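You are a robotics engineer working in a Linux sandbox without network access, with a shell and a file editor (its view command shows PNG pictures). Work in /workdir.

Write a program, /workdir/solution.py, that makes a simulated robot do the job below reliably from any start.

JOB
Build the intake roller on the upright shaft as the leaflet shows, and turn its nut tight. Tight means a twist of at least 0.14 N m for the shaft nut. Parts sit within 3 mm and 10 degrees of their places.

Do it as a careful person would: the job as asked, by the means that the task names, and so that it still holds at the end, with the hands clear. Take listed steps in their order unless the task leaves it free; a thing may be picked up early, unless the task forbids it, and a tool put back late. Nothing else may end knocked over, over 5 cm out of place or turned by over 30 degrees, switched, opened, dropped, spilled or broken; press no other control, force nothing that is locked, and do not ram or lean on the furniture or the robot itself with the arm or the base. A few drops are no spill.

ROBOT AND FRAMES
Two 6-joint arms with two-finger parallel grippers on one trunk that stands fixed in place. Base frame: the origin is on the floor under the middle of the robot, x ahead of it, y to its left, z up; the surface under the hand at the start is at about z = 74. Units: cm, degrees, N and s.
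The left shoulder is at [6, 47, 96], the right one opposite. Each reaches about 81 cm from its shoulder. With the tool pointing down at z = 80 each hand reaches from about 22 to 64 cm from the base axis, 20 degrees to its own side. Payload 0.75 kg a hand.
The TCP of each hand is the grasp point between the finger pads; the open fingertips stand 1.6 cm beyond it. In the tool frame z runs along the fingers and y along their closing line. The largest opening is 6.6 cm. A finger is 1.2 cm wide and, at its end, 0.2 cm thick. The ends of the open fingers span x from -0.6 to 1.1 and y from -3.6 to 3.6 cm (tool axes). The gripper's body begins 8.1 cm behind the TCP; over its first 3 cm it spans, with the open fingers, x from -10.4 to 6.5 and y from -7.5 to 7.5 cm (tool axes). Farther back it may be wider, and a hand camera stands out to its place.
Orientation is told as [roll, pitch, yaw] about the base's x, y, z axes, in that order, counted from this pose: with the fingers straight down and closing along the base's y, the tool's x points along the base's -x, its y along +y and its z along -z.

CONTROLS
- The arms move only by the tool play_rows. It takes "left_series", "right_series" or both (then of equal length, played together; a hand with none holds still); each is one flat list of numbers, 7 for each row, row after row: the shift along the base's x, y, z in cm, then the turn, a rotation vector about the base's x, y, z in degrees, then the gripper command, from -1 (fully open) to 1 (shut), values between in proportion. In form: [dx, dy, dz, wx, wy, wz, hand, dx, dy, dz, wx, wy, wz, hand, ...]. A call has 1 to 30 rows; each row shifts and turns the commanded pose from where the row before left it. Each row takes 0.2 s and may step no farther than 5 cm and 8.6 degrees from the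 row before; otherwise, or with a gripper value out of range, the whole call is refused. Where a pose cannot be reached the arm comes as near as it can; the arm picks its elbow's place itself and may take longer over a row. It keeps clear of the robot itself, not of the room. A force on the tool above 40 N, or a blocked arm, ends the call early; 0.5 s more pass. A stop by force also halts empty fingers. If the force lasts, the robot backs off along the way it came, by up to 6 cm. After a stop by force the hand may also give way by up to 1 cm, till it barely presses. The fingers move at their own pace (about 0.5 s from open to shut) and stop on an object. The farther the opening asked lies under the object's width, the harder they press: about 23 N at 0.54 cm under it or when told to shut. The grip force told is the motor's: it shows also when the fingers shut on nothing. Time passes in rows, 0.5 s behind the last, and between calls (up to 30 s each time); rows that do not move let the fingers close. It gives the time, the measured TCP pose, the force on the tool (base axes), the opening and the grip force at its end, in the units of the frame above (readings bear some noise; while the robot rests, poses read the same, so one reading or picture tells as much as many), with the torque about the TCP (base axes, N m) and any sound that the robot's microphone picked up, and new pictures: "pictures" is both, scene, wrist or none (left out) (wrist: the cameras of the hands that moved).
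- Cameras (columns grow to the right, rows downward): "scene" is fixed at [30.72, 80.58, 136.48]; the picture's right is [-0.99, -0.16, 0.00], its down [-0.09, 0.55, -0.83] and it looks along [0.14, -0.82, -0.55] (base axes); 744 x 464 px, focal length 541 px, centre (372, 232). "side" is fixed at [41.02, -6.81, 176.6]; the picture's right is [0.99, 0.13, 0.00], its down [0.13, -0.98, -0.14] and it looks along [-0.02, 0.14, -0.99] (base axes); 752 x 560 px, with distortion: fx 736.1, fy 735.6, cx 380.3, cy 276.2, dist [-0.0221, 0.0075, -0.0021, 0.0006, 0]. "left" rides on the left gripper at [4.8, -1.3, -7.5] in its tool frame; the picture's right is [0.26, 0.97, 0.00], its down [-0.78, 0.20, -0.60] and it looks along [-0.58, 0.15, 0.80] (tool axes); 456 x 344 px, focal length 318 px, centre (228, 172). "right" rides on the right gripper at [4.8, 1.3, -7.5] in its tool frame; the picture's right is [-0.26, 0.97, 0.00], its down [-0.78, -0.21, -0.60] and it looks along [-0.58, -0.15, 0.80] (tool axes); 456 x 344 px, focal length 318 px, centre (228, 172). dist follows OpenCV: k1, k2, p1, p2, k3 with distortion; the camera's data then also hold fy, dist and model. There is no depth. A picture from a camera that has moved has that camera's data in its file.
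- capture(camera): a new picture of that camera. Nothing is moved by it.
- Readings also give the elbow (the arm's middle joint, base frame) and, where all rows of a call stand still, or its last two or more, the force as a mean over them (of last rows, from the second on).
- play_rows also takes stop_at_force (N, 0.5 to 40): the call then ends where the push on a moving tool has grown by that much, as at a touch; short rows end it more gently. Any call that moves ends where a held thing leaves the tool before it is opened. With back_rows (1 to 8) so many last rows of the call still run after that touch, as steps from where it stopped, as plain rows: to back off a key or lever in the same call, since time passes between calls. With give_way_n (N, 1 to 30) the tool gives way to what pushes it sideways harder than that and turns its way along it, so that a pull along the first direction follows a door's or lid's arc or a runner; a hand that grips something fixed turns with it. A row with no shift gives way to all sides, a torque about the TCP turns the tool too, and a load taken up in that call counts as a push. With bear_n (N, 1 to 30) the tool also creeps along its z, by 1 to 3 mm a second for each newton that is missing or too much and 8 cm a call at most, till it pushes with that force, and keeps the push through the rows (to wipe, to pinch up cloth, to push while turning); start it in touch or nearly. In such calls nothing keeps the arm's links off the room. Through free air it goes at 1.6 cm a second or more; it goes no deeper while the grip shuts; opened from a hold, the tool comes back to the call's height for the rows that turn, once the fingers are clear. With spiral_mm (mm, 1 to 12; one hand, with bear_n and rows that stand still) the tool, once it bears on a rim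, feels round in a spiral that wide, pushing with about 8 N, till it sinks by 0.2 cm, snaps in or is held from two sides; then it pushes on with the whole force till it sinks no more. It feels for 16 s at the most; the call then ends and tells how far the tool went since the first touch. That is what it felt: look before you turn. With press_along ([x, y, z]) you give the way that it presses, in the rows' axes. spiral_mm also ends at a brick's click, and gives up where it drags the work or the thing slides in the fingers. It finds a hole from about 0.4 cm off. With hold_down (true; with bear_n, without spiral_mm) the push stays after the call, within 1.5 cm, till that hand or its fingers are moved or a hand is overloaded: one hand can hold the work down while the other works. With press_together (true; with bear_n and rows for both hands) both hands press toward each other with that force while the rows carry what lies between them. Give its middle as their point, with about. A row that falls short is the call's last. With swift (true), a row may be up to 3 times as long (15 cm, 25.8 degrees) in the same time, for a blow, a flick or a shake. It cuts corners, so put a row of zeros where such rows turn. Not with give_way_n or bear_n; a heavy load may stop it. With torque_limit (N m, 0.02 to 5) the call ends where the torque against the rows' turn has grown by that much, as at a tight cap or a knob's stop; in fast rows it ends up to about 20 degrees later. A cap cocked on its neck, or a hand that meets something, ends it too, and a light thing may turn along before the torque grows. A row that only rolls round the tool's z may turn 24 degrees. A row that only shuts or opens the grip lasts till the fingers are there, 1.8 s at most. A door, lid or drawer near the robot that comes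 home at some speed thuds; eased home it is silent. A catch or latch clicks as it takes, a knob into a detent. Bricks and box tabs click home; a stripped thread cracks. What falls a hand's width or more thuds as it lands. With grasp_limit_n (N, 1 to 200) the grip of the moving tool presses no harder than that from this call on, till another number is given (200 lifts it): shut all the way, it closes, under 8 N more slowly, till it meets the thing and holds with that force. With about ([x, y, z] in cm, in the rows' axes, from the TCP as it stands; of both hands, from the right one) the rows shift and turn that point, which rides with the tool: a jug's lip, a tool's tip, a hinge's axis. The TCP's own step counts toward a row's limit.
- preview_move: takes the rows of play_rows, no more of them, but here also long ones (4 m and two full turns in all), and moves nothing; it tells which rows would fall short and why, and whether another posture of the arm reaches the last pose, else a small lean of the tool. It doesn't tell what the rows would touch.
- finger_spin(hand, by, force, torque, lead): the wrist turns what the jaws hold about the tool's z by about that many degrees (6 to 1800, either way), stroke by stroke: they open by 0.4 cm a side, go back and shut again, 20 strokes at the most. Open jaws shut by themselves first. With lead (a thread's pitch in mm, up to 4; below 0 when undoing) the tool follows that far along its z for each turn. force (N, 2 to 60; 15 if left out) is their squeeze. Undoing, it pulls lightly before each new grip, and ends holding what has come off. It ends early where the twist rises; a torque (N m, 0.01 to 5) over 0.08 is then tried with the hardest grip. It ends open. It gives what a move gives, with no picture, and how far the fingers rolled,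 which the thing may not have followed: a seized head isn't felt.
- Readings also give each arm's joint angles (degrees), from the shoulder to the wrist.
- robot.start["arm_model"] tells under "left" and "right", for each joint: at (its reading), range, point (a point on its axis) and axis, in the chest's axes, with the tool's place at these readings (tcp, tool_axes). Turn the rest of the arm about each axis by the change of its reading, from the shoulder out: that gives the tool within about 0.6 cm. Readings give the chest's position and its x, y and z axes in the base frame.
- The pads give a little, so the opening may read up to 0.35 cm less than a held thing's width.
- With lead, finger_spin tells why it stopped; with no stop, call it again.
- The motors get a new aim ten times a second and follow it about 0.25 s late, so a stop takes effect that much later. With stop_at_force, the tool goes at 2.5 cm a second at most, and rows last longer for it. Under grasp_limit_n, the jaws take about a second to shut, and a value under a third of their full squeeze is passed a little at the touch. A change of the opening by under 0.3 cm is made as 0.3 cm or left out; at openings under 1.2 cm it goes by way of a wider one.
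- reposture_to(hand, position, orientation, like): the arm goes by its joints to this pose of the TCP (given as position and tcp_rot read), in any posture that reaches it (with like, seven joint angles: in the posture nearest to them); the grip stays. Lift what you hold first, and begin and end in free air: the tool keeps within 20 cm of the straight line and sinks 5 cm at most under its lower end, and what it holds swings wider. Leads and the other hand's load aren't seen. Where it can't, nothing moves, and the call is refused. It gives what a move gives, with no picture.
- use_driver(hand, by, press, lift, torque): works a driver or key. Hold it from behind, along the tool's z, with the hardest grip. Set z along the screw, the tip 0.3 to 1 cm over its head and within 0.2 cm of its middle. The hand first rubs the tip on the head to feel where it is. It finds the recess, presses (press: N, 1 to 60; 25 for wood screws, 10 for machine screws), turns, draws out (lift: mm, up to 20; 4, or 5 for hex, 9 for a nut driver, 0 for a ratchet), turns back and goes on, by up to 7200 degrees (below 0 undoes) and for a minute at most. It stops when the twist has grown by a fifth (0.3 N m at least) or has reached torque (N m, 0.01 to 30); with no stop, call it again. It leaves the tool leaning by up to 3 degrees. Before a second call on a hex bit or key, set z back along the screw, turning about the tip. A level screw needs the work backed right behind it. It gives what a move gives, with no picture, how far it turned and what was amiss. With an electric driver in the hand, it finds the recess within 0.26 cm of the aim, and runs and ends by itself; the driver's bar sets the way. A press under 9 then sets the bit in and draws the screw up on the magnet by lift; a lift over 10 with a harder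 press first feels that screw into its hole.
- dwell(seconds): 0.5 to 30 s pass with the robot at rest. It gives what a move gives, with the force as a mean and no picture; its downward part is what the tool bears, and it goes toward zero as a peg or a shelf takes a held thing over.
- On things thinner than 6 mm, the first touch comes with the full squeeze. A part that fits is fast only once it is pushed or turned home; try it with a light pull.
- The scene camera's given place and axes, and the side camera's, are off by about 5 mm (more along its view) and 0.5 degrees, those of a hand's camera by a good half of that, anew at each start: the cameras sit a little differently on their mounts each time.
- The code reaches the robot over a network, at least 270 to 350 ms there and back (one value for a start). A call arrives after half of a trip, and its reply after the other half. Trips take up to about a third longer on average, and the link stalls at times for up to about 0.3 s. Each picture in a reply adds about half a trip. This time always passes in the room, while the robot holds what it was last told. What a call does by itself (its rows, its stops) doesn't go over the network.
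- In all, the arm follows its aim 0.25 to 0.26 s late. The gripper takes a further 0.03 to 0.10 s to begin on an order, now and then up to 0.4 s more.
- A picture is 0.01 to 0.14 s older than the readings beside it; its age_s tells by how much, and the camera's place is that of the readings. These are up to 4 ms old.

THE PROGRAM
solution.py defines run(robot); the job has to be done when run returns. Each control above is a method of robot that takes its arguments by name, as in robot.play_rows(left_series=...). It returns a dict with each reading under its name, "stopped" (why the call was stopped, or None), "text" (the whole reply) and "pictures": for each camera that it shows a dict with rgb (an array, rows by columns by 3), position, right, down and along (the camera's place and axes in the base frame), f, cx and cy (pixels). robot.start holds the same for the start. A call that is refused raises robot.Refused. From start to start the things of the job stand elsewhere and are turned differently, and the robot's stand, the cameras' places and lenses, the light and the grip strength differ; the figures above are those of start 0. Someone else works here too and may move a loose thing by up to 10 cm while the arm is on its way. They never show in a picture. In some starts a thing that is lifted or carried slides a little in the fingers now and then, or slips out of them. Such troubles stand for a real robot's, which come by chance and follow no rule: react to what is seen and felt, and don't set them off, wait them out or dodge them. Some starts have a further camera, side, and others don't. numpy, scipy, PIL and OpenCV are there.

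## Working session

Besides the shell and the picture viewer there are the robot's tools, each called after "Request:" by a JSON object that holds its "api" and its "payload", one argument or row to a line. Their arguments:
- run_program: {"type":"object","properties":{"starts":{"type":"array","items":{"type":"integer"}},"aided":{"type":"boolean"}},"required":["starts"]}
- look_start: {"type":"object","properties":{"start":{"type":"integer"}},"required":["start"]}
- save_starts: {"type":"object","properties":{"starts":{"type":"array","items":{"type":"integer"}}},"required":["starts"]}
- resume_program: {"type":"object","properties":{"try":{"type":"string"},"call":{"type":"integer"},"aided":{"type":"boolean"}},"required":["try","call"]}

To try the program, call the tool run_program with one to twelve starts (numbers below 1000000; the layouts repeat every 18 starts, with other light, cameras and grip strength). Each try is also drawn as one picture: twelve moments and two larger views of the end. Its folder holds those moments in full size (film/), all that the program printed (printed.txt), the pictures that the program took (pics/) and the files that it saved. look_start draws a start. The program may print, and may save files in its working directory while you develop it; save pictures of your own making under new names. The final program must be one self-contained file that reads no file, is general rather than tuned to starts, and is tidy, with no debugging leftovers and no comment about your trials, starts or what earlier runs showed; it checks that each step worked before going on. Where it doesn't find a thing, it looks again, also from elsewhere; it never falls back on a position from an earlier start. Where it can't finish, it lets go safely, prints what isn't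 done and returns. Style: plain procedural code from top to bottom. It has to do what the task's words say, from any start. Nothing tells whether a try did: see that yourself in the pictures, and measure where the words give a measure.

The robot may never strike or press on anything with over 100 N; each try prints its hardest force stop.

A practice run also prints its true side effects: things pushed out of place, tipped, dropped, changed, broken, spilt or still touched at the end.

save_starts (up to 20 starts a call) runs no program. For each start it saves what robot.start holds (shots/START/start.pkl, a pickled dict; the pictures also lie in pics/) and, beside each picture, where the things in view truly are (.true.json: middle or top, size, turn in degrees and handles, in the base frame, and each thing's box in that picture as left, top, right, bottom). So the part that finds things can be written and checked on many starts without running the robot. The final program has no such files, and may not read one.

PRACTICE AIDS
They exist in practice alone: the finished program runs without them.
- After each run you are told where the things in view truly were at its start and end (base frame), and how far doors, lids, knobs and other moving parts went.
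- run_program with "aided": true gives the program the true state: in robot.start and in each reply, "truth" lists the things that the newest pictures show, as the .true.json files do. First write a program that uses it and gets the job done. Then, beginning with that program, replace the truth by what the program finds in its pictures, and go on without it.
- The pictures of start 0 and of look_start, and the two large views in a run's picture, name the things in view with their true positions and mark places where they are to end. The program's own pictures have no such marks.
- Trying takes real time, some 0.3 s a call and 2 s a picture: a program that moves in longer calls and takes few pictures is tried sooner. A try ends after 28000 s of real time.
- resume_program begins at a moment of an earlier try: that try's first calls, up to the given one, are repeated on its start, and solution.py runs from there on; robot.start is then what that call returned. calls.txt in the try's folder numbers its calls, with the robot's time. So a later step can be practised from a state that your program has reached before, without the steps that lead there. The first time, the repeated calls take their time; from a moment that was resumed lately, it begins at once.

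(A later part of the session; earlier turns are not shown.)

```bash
            frame, support = fit([view], kind, start, tries - [0, 0, np.median(heights), 0, 0, 0], [0.04, 0.04, 30, 0.5, 0.5, 300])
            say('on shaft', frame[:3, 3] - on_shaft(scene, expected)[:3, 3], round(support, 2)); KEEP[-1] = (view, kind, frame)
            if support > 0.4:
                return frame
    return None


def search(robot, arms, scene, kind):
    """Find a part again: round the place where it was last, then all over the table."""
    def known():
        return any(part["kind"] == kind for part in scene["loose"])

    point = np.r_[scene["last seen"][:2], scene["table"]]
    arm = min(arms, key=lambda arm: np.linalg.norm(true_tool(arm)[:3, 3] - point))
    arm["grip"] = OPEN
    for swing in (0, 45):
        tool = vantage(arm, scene, point, (26, 30, 34), swing)
        if tool is not None and not known():
            take_turn(robot, arms, arm, scene)
            travel(robot, arm, scene, tool)
            take_stock([look(robot, arm)], scene, point[:2], (14, 14))
    for shift in ((0, 0, 0), (-3, 5, 2), (-3, -5, 2)):
        if not known():
            for arm in arms:
                go_home(robot, arm, scene)
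            take_stock(survey(robot, arms, shift), scene, scene["shaft"][:2, 3], WORK_AREA)
    if not known():
        raise Trouble("the %s was not found" % kind)


def take_turn(robot, arms, arm, scene):
    """Clear the table for one arm."""
    for other in arms:
        if other is not arm:
            go_home(robot, other, scene)


# ---------------------------------------------------------------- picking up and setting down

def forget(scene, part):
    scene["loose"] = [other for other in scene["loose"] if other is not part]
    scene["last seen"] = part["frame"][:3, 3]


def see_part(robot, arm, scene, part, reach):
    """Measure a loose part from close by."""
    view = look(robot, arm)
    frame, support = fit_standing([view], part["kind"], part["frame"], reach)
    say('see', part['kind'], frame[:3, 3] - part['frame'][:3, 3], round(support, 2), 'colour %.2f' % looks_like(view, part['kind'], frame)); KEEP.append((view, part['kind'], frame))
    if support < 0.5:
        forget(scene, part)
        raise Mishap("the %s is not where it was" % part["kind"])
    part["frame"] = shifted(frame, (part["frame"][2, 3] - frame[2, 3]) * UP)
    return np.linalg.inv(view["tool"]) @ frame


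def see_load(robot, arm):
    """Measure how the part sits in the hand. Gives how far it has shifted there."""
    load, view = arm["load"], look(robot, arm)
    kind, before = load["kind"], view["tool"] @ load["held"]
    view["clear"] = np.ones_like(view["clear"])
    axes, pivot = view["tool"][:3, :3], SHAPES[kind]["height"] / 2
    frame, support = fit([view], kind, before, lattice((0.06, 0.03), 0, 0, 0, 0, 0), [0.04, 0.04, 0.04, 0.5, 1, 2], axes, pivot)
    wide, wide_support = fit([view], kind, before, lattice((0.9, 0.09), 0, (0.9, 0.15), 0, (32, 8), 0),
                             [1, 0.1, 1, 2, 30, 8], axes, pivot)
    say('load', kind, 'tight', (np.linalg.inv(view['tool']) @ frame - load['held'])[:3, 3], round(support, 2), 'wide', (np.linalg.inv(view['tool']) @ wide - load['held'])[:3, 3], turn_of(wide[:3, :3] @ before[:3, :3].T) @ axes, round(wide_support, 2), 'held', load['held'][:3, 3], arm['width'])
    if wide_support > support + 0.1:
        frame, support = wide, wide_support
    KEEP.append((view, kind, frame))
    if support < 0.4:
        raise Mishap("the %s sits askew in the hand" % kind)
    load["held"] = np.linalg.inv(view["tool"]) @ frame
    return np.linalg.norm(frame[:3, 3] - before[:3, 3])


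def pick(robot, arm, scene, part, heading, lean):
    kind = part["kind"]
    say('PICK', kind, arm['side'], round(wrap(heading)), lean)

    def tool_for(rise):
        turn_on = wrap(yaw_of(part["frame"]) + 30 - heading, 60) if kind == "star" else 0
        return shifted(grasp_pose(part["frame"], kind, heading + turn_on, lean), rise * UP)

    set_opening(arm, opening_for(kind))
    travel(robot, arm, scene, tool_for(4))
    see_part(robot, arm, scene, part, 0.8)
    for rise in (3.2, SHAPES[kind]["height"] + 0.5):
        steer(robot, arm, tool_for(rise))
    see_part(robot, arm, scene, part, 0.4)
    for rise in (1.1, 0.5, 0):
        left = steer(robot, arm, tool_for(rise))
        if left[2] < -0.7:
            forget(scene, part)
            raise Mishap("the fingers met something at the %s" % kind)
    if np.linalg.norm(left) > 0.2:
        steer(robot, arm, tool_for(0))
    shut(robot, arm, 20)
    if not holds(arm, kind):
        forget(scene, part)
        raise Mishap("the fingers missed the %s" % kind)
    arm["load"] = {"kind": kind, "held": see_part(robot, arm, scene, part, 0.5)}
    forget(scene, part)
    height = part["frame"][2, 3] - scene["table"]
    steer(robot, arm, shifted(true_tool(arm), (4 if height < 1 else SHAFT_TIP + 1.5 - height) * UP), learn=0)
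    see_load(robot, arm)


def set_down(robot, arm, scene):
    """Stand the held part on a free place."""
    load = arm["load"]
    tool = resting_pose(arm, scene, load["kind"], load["held"], true_tool(arm)[:3, 3])
    if tool is None:
        raise Trouble("there is no place to set the %s down" % load["kind"])
    frame = tool @ load["held"]
    say('SET DOWN', load['kind'], frame[:3, 3])
    travel(robot, arm, scene, shifted(tool, 4 * UP))
    see_load(robot, arm)
    for rise in (2.5, 1.3, 0.6, 0):
        steer(robot, arm, shifted(frame, rise * UP) @ np.linalg.inv(load["held"]))
    let_go(robot, arm, opening_for(load["kind"]))
    scene["loose"].append({"kind": load["kind"], "frame": frame})
    steer(robot, arm, shifted(true_tool(arm), 4 * UP), learn=0)


def fetch(robot, arms, scene, kind):
    """Get a part into the builder's hand, by way of a nearer place if it lies out of the builder's reach."""
    builder = scene["builder"]
    for _ in range(3):
        search(robot, arms, scene, kind)
        parts = [part for part in scene["loose"] if part["kind"] == kind]
        plans = [(direct_grasp(builder, scene, part), part) for part in parts]
        best = best_of((*plan, part) for plan, part in plans if plan is not None)
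        if best is not None:
            take_turn(robot, arms, builder, scene)
            return pick(robot, builder, scene, best[3], best[1], best[2])
        arm, heading, lean = relay_grasp(arms, scene, parts[0])
        take_turn(robot, arms, arm, scene)
        pick(robot, arm, scene, parts[0], heading, lean)
        set_down(robot, arm, scene)
    raise Trouble("the %s cannot be brought within reach" % kind)


# ---------------------------------------------------------------- building

def bring_over_tip(robot, arm, scene, yaw):
    """Bring the held part to just above the shaft's tip, in line with it. Gives the tool's pose for a height and a yaw."""
    def tool_for(height, turned=yaw):
        return on_shaft(scene, height, turned) @ np.linalg.inv(arm["load"]["held"])

    travel(robot, arm, scene, tool_for(SHAFT_TIP + 2))
    for _ in range(4):
        see_load(robot, arm)
        for rise in (1.5, 1.0, 0.5):
            steer(robot, arm, tool_for(SHAFT_TIP + rise))
        moved = see_load(robot, arm)
        left = steer(robot, arm, tool_for(SHAFT_TIP + (0.1 if moved < 0.15 else 2)))
        if moved < 0.15 and np.hypot(*left[:2]) < 0.15:
            break
        steer(robot, arm, tool_for(SHAFT_TIP + 2))
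    return tool_for


def load_height(arm, scene):
    return (true_tool(arm) @ arm["load"]["held"])[2, 3] - scene["shaft"][2, 3]


def slide_on(robot, arm, scene):
    """Thread the held part over the tip, lower it as far as the hand can follow, and let it go."""
    kind = arm["load"]["kind"]
    placing = best_yaw(arm, scene, kind, arm["load"]["held"])
    if placing is None:
        raise Mishap("the %s has shifted too far in the hand" % kind)
    seat = stack_top(scene)
    for twist in (0, 4, -4, None):
        if twist is None:
            raise Mishap("the %s does not go onto the shaft" % kind)
        tool_for = bring_over_tip(robot, arm, scene, placing[1] + twist)
        for height in np.linspace(SHAFT_TIP - 0.4, max(HEX_TOP - 0.9, seat), 5):
            if steer(robot, arm, tool_for(height), learn=0.3 * (height > HEX_TOP + 0.5))[2] < -0.6:
                break
        see_load(robot, arm)
        say('entered', load_height(arm, scene))
        if load_height(arm, scene) < HEX_TOP - 0.2:
            break
        steer(robot, arm, shifted(true_tool(arm), (SHAFT_TIP + 2 - load_height(arm, scene)) * UP), learn=0)
    boxes, balls = hand_boxes(FULL_OPENING)[:len(BODY)], obstacles(dict(scene, stack=[]))
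    while height > seat + 0.1:
        height = max(height - 1.2, seat + 0.05)
        if clearance(arm, scene, joints_for(arm, tool_for(height)), boxes, balls) < 0.7:
            break
        if steer(robot, arm, tool_for(height), learn=0)[2] < -0.6:
            break
    say('release', load_height(arm, scene), seat)
    let_go(robot, arm, opening_for(kind))
    rise_clear(robot, arm, scene)


def rise_clear(robot, arm, scene):
    """Go straight up till the fingers are above the shaft, or clear of the things on the table."""
    tool = true_tool(arm)
    if np.linalg.norm((tool[:3, 3] - scene["shaft"][:3, 3])[:2]) < 4.5:
        rise = scene["shaft"][2, 3] + SHAFT_TIP + 3.3 - tool[2, 3]
    else:
        rise = scene["table"] + 6 - tool[2, 3]
    path = [joints_for(arm, shifted(tool, step * UP)) for step in np.linspace(0, rise, 2 + int(abs(rise) / 2))[1:]]
    if rise > 0.2:
        follow(robot, arm, [joints for joints in path if joints[2] > 20], rest=1)


def start_nut(robot, arm, scene):
    """Set the held nut on the thread, turn it as far as the hand can go, and let it go."""
    yaws = turning_room(arm, scene, arm["load"]["held"], 180)
    if not len(yaws):
        raise Mishap("the nut has shifted too far in the hand")
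    for _ in range(5):
        tool_for = bring_over_tip(robot, arm, scene, yaws[0])
        for height in (NUT_START - 0.05, NUT_START - 0.3):
            steer(robot, arm, tool_for(height), learn=0)
        see_load(robot, arm)
        off = (true_tool(arm) @ arm["load"]["held"])[:3, 3] - on_shaft(scene, NUT_START)[:3, 3]
        say('nut set', off, len(yaws))
        if np.hypot(*off[:2]) < 0.12 and off[2] < 0.15:
            follow(robot, arm, [joints_for(arm, tool_for(NUT_START - 0.3, yaw)) for yaw in yaws[1:]])
            steer(robot, arm, tool_for(NUT_START, yaws[-1]), learn=0)
            let_go(robot, arm, opening_for("nut"))
            return rise_clear(robot, arm, scene)
        steer(robot, arm, shifted(true_tool(arm), 2 * UP), learn=0)
    raise Mishap("the nut does not find the thread")


def nut_height(robot, arm, scene, expected):
    """The height of the nut on the shaft, seen between the open fingers."""
    view = look(robot, arm)
    view["clear"] = np.ones_like(view["clear"])
    frame, support = fit([view], "nut", on_shaft(scene, expected), lattice(0, 0, (0.4, 0.04), 0, 0, 0), [0.03, 0.03, 1, 2, 2, 0])
    say('nut at', frame[:3, 3] - scene['shaft'][:3, 3], round(support, 2)); KEEP.append((view, 'nut', frame))
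    if support < 0.4:
        raise Mishap("the nut is not on the shaft")
    return frame[2, 3] - scene["shaft"][2, 3]


def tighten(robot, arm, scene, height):
    """Run the nut down stroke by stroke, till the hardest grip slips on it. Gives the twist that it bears."""
    held = held_by({"kind": "nut", "frame": pose([0, 0, 0.1])}, 0, scene["nut lean"]) @ pose([0, 0, 0.08])
    yaws = turning_room(arm, scene, held, 120)

    def tool_for(level, yaw):
        return on_shaft(scene, level, yaw) @ np.linalg.inv(held)

    set_opening(arm, opening_for("nut"))
    travel(robot, arm, scene, tool_for(height + 2, yaws[0]))
    for rise in (1.3, 0.6):
        steer(robot, arm, tool_for(height + rise, yaws[0]))
    turned, since_seen, twists = 0.0, 360.0, []
    while turned < 14 * 360 and len(twists) < 12:
        for _ in range(3):
            if np.linalg.norm(steer(robot, arm, tool_for(height, yaws[0]), learn=0.4)) < 0.15:
                break
        if since_seen >= 360:
            height, since_seen = nut_height(robot, arm, scene, height), 0.0
        started = height < NUT_START - 0.15
        shut(robot, arm, HARD_GRIP if started else 15)
        if not holds(arm, "nut"):
            raise Mishap("the fingers missed the nut")
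        for last in range(4, len(yaws) + 3, 4):
            piece = yaws[last - 3:last + 1]
            follow(robot, arm, [joints_for(arm, tool_for(height - 0.2 * (not started), yaw)) for yaw in piece])
            say('  turned %d twist %.2f' % (turned + yaws[0] - piece[-1], arm['twist']), 'err', 10 * (tool_for(height, piece[-1]) - true_tool(arm))[:3, 3], arm['width'])
            if arm["twist"] > 0.11:
                break
        stroke = yaws[0] - piece[-1]
        twists = twists + [arm["twist"]] if arm["twist"] > 0.11 and started else []
        let_go(robot, arm, opening_for("nut"))
        if len(twists) >= 3 and np.median(twists[-3:]) > TIGHT + 0.03:
            break
        turned, since_seen = turned + stroke, since_seen + stroke
        height -= PITCH * stroke / 360 * (not twists)
        follow(robot, arm, [joints_for(arm, tool_for(height, yaw)) for yaw in yaws[yaws > piece[-1]][::-1]])
    height = nut_height(robot, arm, scene, height)
    rise_clear(robot, arm, scene)
    if height > stack_top(scene) + 0.25:
        raise Mishap("the nut has not come down on the bearing")
    if max(twists, default=0) < TIGHT:
        raise Mishap("the nut is not tight")
    return max(twists)


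def recover(robot, arms, scene):
    """After a mishap: lift the hands clear, and set down what they still hold."""
    for arm in arms:
        load = arm["load"]
        if load is not None:
            scene["last seen"] = true_tool(arm)[:3, 3]
        if load is None or not holds(arm, load["kind"]):
            let_go(robot, arm, min(arm["width"] + 1.8, FULL_OPENING) if arm["width"] > 1 else 4)
        rise_clear(robot, arm, scene)
        if arm["load"] is not None:
            set_down(robot, arm, scene)


def add_part(robot, arms, scene, kind):
    """Put the next part on the shaft and see that it has come to its place; the nut is also turned tight."""
    builder, seat = scene["builder"], stack_top(scene)
    maybe_on = shaken = False
    for attempt in range(12):
        scene["whim"] = 0.15 * attempt
        try:
            if shaken:
                recover(robot, arms, scene)
            frame = None
            if maybe_on:
                take_turn(robot, arms, builder, scene)
                frame = find_on_shaft(robot, scene, kind, NUT_START if kind == "nut" else seat)
            if frame is not None:
                height = frame[2, 3] - scene["shaft"][2, 3]
                if kind == "nut":
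                    print("The nut bears a twist of %.2f N m." % tighten(robot, builder, scene, height))
                if kind == "nut" or height < seat + 0.3:
                    scene["stack"].append({"kind": kind, "frame": on_shaft(scene, seat)})
                    return
                scene["loose"].insert(0, {"kind": kind, "frame": frame})
            maybe_on = shaken = False
            fetch(robot, arms, scene, kind)
            maybe_on = True
            (start_nut if kind == "nut" else slide_on)(robot, builder, scene)
        except Mishap as mishap:
            print("Trying again: %s." % mishap)
            say('MISHAP', mishap)
            shaken = True
    raise Trouble("the %s could not be put in its place" % kind)


E
sed -i 's/^NUT_START, PITCH = 17.2, 0.125/NUT_START, PITCH, TIGHT, HARD_GRIP = 17.2, 0.125, 0.14, 40/' src/d_vision.py
sed -i 's/    return table, spots\[good\], matches\[good\]/    return table, spots[good]/' src/c_calib.py
cat > src/t_main.py <<'E'
def run(robot):
    robot = Spy(robot)  #DEV
    arms = [make_arm(robot.start, side) for side in ("left", "right")]
    scene = {"loose": [], "stack": [], "whim": 0.0}
    try:
        get_to_know(robot, arms, scene)
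        scene["last seen"] = scene["shaft"][:3, 3]
        measure_shaft(robot, scene)
        for k, kind in enumerate(ORDER):
            checkpoint(robot, str(k), (arms, scene))  #DEV
            add_part(robot, arms, scene, kind)
        for arm in arms:
            go_home(robot, arm, scene)
    except (Trouble, Mishap) as trouble:
        print("Not done:", trouble)
    finally:
        finish(robot)
E
./mk.sh t_main.py; sed -i 's/table,spots,m=/table,spots=/' t14.py; python3 t14.py 007_start12 | tail -22
```

```text
plate tint [-0.24  0.43 -0.63]
  blob wheel 0.66 [41.78 29.   74.16] 0.91
  blob wheel 0.62 [28.86 34.3  74.15] 0.95
  blob star 0.66 [30.47 11.42 74.07] 0.95
  blob pulley 0.85 [35.19  0.91 74.05] 0.94
  blob pulley 0.56 [39.27 45.19 74.08] 0.43
  blob pulley 0.32 [19.6  52.55 74.1 ] 0.21
  blob nut 0.85 [ 38.34 -12.88  74.05] 0.89
  blob spacer 0.5 [55.49 20.19 74.15] 0.8
  blob spacer 0.49 [50.24 18.4  74.15] 0.74
  blob spacer 0.44 [ 57.11 -14.64  74.12] 0.62
  blob spacer 0.35 [51.2  52.48 74.04] 0.31
  blob spacer 0.31 [19.91 32.56 74.11] 0.56
  blob spacer 0.3 [50.64 45.04 74.19] 0.45
  blob spacer 0.29 [20.21 34.39 74.11] 0.35
  blob spacer 0.26 [19.43 -6.79 74.09] 0.24
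  blob bearing 0.55 [43.15 17.76 74.1 ] 0.86
  blob bearing 0.29 [20.32 53.71 74.11] 0.23
  blob bearing 0.28 [38.37 46.1  74.11] 0.34
  blob bearing 0.27 [19.87 30.93 74.11] 0.29
  blob bearing 0.24 [20.16 50.13 74.11] 0.28
5.870941877365112
```

```bash
cd /workdir && ls && wc -l src/*.py
```

```text
__pycache__
ba.py
col.pkl
dv.py
fitk.py
fitk2.py
fitk2b.py
lib0.py
mk.sh
mkstate.py
mont.py
ov.py
pics
plot.py
runs
sheet.py
shots
show.py
solution.py
src
st12.pkl
start0
t1.py
t10.py
t11.py
t12.py
t13.py
t14.py
t2.py
t3.py
t4.py
t5.py
t6.py
t7.py
t8.py
t9.py
v
  125 src/a_kin.py
   99 src/b_move.py
   92 src/c_calib.py
  184 src/d_vision.py
  160 src/d_wfind.py
   31 src/dev.py
  259 src/e_plan.py
  422 src/f_steps.py
   62 src/t_e1.py
   13 src/t_e2.py
   22 src/t_e3.py
   19 src/t_e4.py
   25 src/t_e5.py
   24 src/t_e6.py
   35 src/t_e7.py
   28 src/t_e8.py
   26 src/t_e9.py
   17 src/t_main.py
   48 src/t_survey.py
 1691 total
```

```bash
cd /workdir && cat src/a_kin.py src/b_move.py
```

```text
"""Build the intake roller on the upright hex shaft and turn its nut tight.

Units are cm, degrees and N. A pose is a 4 x 4 matrix in the base frame. The joints read some degrees
off, so both arms are first calibrated with their own cameras; from then on every pose is a true one.
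"""
import cv2
import numpy as np
from scipy.optimize import least_squares
from scipy.spatial.transform import Rotation

UP = np.array([0.0, 0.0, 1.0])
TOOL_DOWN = np.diag([-1.0, 1.0, -1.0])
OPEN, SHUT = -1.0, 1.0
FULL_OPENING = 6.6
USUAL_LAG = [[0.08, -0.4, 0.05, 0.1, 0.1, 0.15], [-0.08, -2.0, -0.8, -0.1, -0.45, -0.15]]
LEAST_MOVE = np.array([0.04, 0.25, 0.4, 0.2, 0.3, 0.25])


class Mishap(Exception):
    """A step went wrong and may be tried again."""


class Trouble(Exception):
    """The job cannot be finished."""


# ---------------------------------------------------------------- poses and kinematics

def turn(vector):
    return Rotation.from_rotvec(vector, degrees=True).as_matrix()


def turn_of(matrix):
    return Rotation.from_matrix(matrix).as_rotvec(degrees=True)


def pose(place, axes=np.eye(3)):
    result = np.eye(4)
    result[:3, :3], result[:3, 3] = axes, place
    return result


def shifted(frame, shift):
    return pose(frame[:3, 3] + shift, frame[:3, :3])


def carry(frame, points):
    return np.asarray(points) @ frame[:3, :3].T + frame[:3, 3]


def wrap(angle, period=360.0):
    return (angle + period / 2) % period - period / 2


def about(axis, angle):
    """The turn by an angle about the x, y or z axis (0, 1, 2)."""
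    c, s = np.cos(np.radians(angle)), np.sin(np.radians(angle))
    i, j = (axis + 1) % 3, (axis + 2) % 3
    result = np.eye(3)
    result[i, i], result[i, j], result[j, i], result[j, j] = c, -s, s, c
    return result


def leaning(heading, lean):
    """Tool axes with a level closing line and the fingers leaning towards the heading."""
    return about(2, heading) @ about(1, -lean) @ TOOL_DOWN


def make_arm(start, side):
    model = start["arm_model"][side]
    points = np.array(model["point"]) + start["chest position"]
    tcp = np.array(model["tcp"]) + start["chest position"]
    shoulder, elbow, wrist = points[1], points[3], points[5]
    arm = {"side": side, "sign": np.sign(shoulder[1]), "shoulder": shoulder,
           "links": [np.linalg.norm(b - a) for a, b in ((shoulder, elbow), (elbow, wrist), (wrist, tcp))],
           "offsets": np.zeros(6), "shift": np.zeros(3), "mount": np.eye(4), "clear": None, "wood": None,
           "lag": np.array(USUAL_LAG), "way": np.full(6, 0.5), "unsure": True, "grip": OPEN, "load": None}
    take_reading(arm, start)
    arm["aim"] = arm["read"]
    arm["camera"] = np.linalg.inv(arm["read"]) @ camera_pose(start["pictures"][side])
    return arm


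def forward(arm, joints):
    """The tool pose and the elbow for: heading, shoulder, elbow, forearm roll, wrist, tool roll."""
    upper, fore, hand = arm["links"]
    axes = about(2, joints[0]) @ about(1, joints[1])
    elbow = arm["shoulder"] + upper * axes[:, 2]
    axes = axes @ about(1, joints[2])
    wrist = elbow + fore * axes[:, 2]
    axes = axes @ about(2, joints[3]) @ about(1, joints[4]) @ about(2, joints[5])
    return pose(wrist + hand * axes[:, 2], axes), elbow


def inverse(arm, tool):
    """The joints for a tool pose, elbow up; the elbow's bend is 0 where the pose is out of reach."""
    upper, fore, hand = arm["links"]
    x, y, z = tool[:3, 3] - hand * tool[:3, 2] - arm["shoulder"]
    bend = np.arccos(np.clip((x * x + y * y + z * z - upper ** 2 - fore ** 2) / (2 * upper * fore), -1, 1))
    shoulder = np.arctan2(np.hypot(x, y), z) - np.arctan2(fore * np.sin(bend), upper + fore * np.cos(bend))
    joints = np.degrees([np.arctan2(y, x), shoulder, bend])
    m = (about(2, joints[0]) @ about(1, joints[1] + joints[2])).T @ tool[:3, :3]
    wrist = [np.arctan2(m[1, 2], m[0, 2]), np.arccos(np.clip(m[2, 2], -1, 1)), np.arctan2(m[2, 1], -m[2, 0])]
    return np.r_[joints, np.degrees(wrist)]


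def tool_at(arm, joints):
    """The true tool pose at these joint readings."""
    return shifted(forward(arm, joints + arm["offsets"])[0], arm["shift"])


def joints_for(arm, tool):
    """The joint readings at a true tool pose."""
    return inverse(arm, shifted(tool, -arm["shift"])) - arm["offsets"]


def true_tool(arm):
    return tool_at(arm, inverse(arm, arm["read"]))


def camera_pose(picture):
    axes = np.array([picture["right"], picture["down"], picture["along"]]).T
    return pose(picture["position"], Rotation.from_matrix(axes).as_matrix())


# ---------------------------------------------------------------- moving

def take_reading(arm, reply):
    side = arm["side"]
    axes = Rotation.from_euler("xyz", reply[side + "_tcp_rot"], degrees=True).as_matrix() @ TOOL_DOWN
    arm["read"] = pose(reply[side + "_position"], axes)
    arm["angles"] = list(reply[side + "_joint angles"])
    arm["width"] = reply[side + "_width"]
    arm["twist"] = -np.dot(reply[side + "_moment"], axes[:, 2])
    arm["force"] = np.array(reply.get(side + "_mean force", reply[side + "_ft_force"]))  #DEV


def holds(arm, kind):
    return abs(arm["width"] + 0.12 - 2 * SHAPES[kind]["radius"]) < 0.45


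def play(robot, arm, aims, speed=4.0, rest=0, **options):
    """Lead the commanded pose through the aims, then rest for some rows. Gives the last reply."""
    rows, last = [], arm["aim"]
    for aim in aims:
        step = np.r_[aim[:3, 3] - last[:3, 3], turn_of(aim[:3, :3] @ last[:3, :3].T)]
        count = int(max(1, np.ceil(np.linalg.norm(step[:3]) / speed), np.ceil(np.linalg.norm(step[3:]) / 8.4)))
        rows += [np.r_[step / count, arm["grip"]]] * count
        last = aim
    rows += [np.r_[np.zeros(6), arm["grip"]]] * rest
    for first in range(0, len(rows), 30):
        series = {arm["side"] + "_series": np.concatenate(rows[first:first + 30]).tolist()}
        reply = robot.play_rows(**series, **options)
        take_reading(arm, reply)
        if reply["stopped"] or "out of reach" in reply["text"]:
            say('STOPPED', reply['stopped'], extra(reply))
            arm["aim"] = forward(arm, inverse(arm, arm["read"]) + arm["lag"].mean(axis=0))[0]
            arm["unsure"] = True
            raise Mishap("the %s arm was stopped" % arm["side"])
    arm["aim"] = last
    if arm["load"] is not None and arm["width"] < 0.5:
        raise Mishap("the %s has left the hand" % arm["load"]["kind"])
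    return reply


def reposture(robot, arm, aim):
    """Go to a commanded pose by the joints, which also makes the command known exactly."""
    angles = Rotation.from_matrix(aim[:3, :3] @ TOOL_DOWN).as_euler("xyz", degrees=True)
    take_reading(arm, robot.reposture_to(hand=arm["side"], position=aim[:3, 3].tolist(), orientation=angles.tolist(),
                                         like=arm["angles"]))
    arm["aim"], arm["unsure"] = aim, False


def follow(robot, arm, path, **options):
    """Move through joint readings. Each joint's command leads by the lag that it has shown in that direction."""
    aims, last = [], inverse(arm, arm["read"])
    for joints in path:
        moving = abs(joints - last) > LEAST_MOVE
        arm["way"], last = np.where(moving, joints > last, arm["way"]), np.where(moving, joints, last)
        aims.append(forward(arm, joints + arm["way"] * arm["lag"][0] + (1 - arm["way"]) * arm["lag"][1])[0])
    play(robot, arm, aims, **options)


def steer(robot, arm, tool, learn=0.6):
    """A short move to a true pose; in free air the lags are learnt. Gives the shift that is left over."""
    goal = joints_for(arm, tool)
    now = inverse(arm, arm["read"])  #DEV
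    follow(robot, arm, [goal], speed=2.0, rest=1)
    left = goal - inverse(arm, arm["read"])
    say('  steer', goal - now, 'left', left, 'mm', 10 * (tool[:3, 3] - true_tool(arm)[:3, 3]), 'F', arm['force'], 'bend %.0f' % goal[2])
    arm["lag"] += learn * np.clip(left, -0.6, 0.6) * [arm["way"], 1 - arm["way"]]
    return tool[:3, 3] - true_tool(arm)[:3, 3]


def set_opening(arm, width):
    arm["grip"] = float(np.clip(1 - 2 * width / FULL_OPENING, OPEN, SHUT))


def shut(robot, arm, force):
    arm["grip"] = SHUT
    play(robot, arm, [], rest=2, grasp_limit_n=force)


def let_go(robot, arm, width):
    arm["load"] = None
    set_opening(arm, width)
    play(robot, arm, [], rest=2)


def look(robot, arm):
    """A picture of the arm's camera, with the camera's true pose."""
    picture = play(robot, arm, [], rest=1, pictures="wrist")["pictures"][arm["side"]]
    view = {"rgb": np.asarray(picture["rgb"]), "f": picture["f"], "side": arm["side"], "wood": arm["wood"],
            "centre": np.array([picture["cx"], picture["cy"]]) - 0.5, "clear": arm["clear"],
            "joints": inverse(arm, camera_pose(picture) @ np.linalg.inv(arm["camera"]))}
    place_view(arm, view)
    return view


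def place_view(arm, view):
    view["tool"] = tool_at(arm, view["joints"])
    view["pose"] = view["tool"] @ arm["mount"] @ arm["camera"]
```

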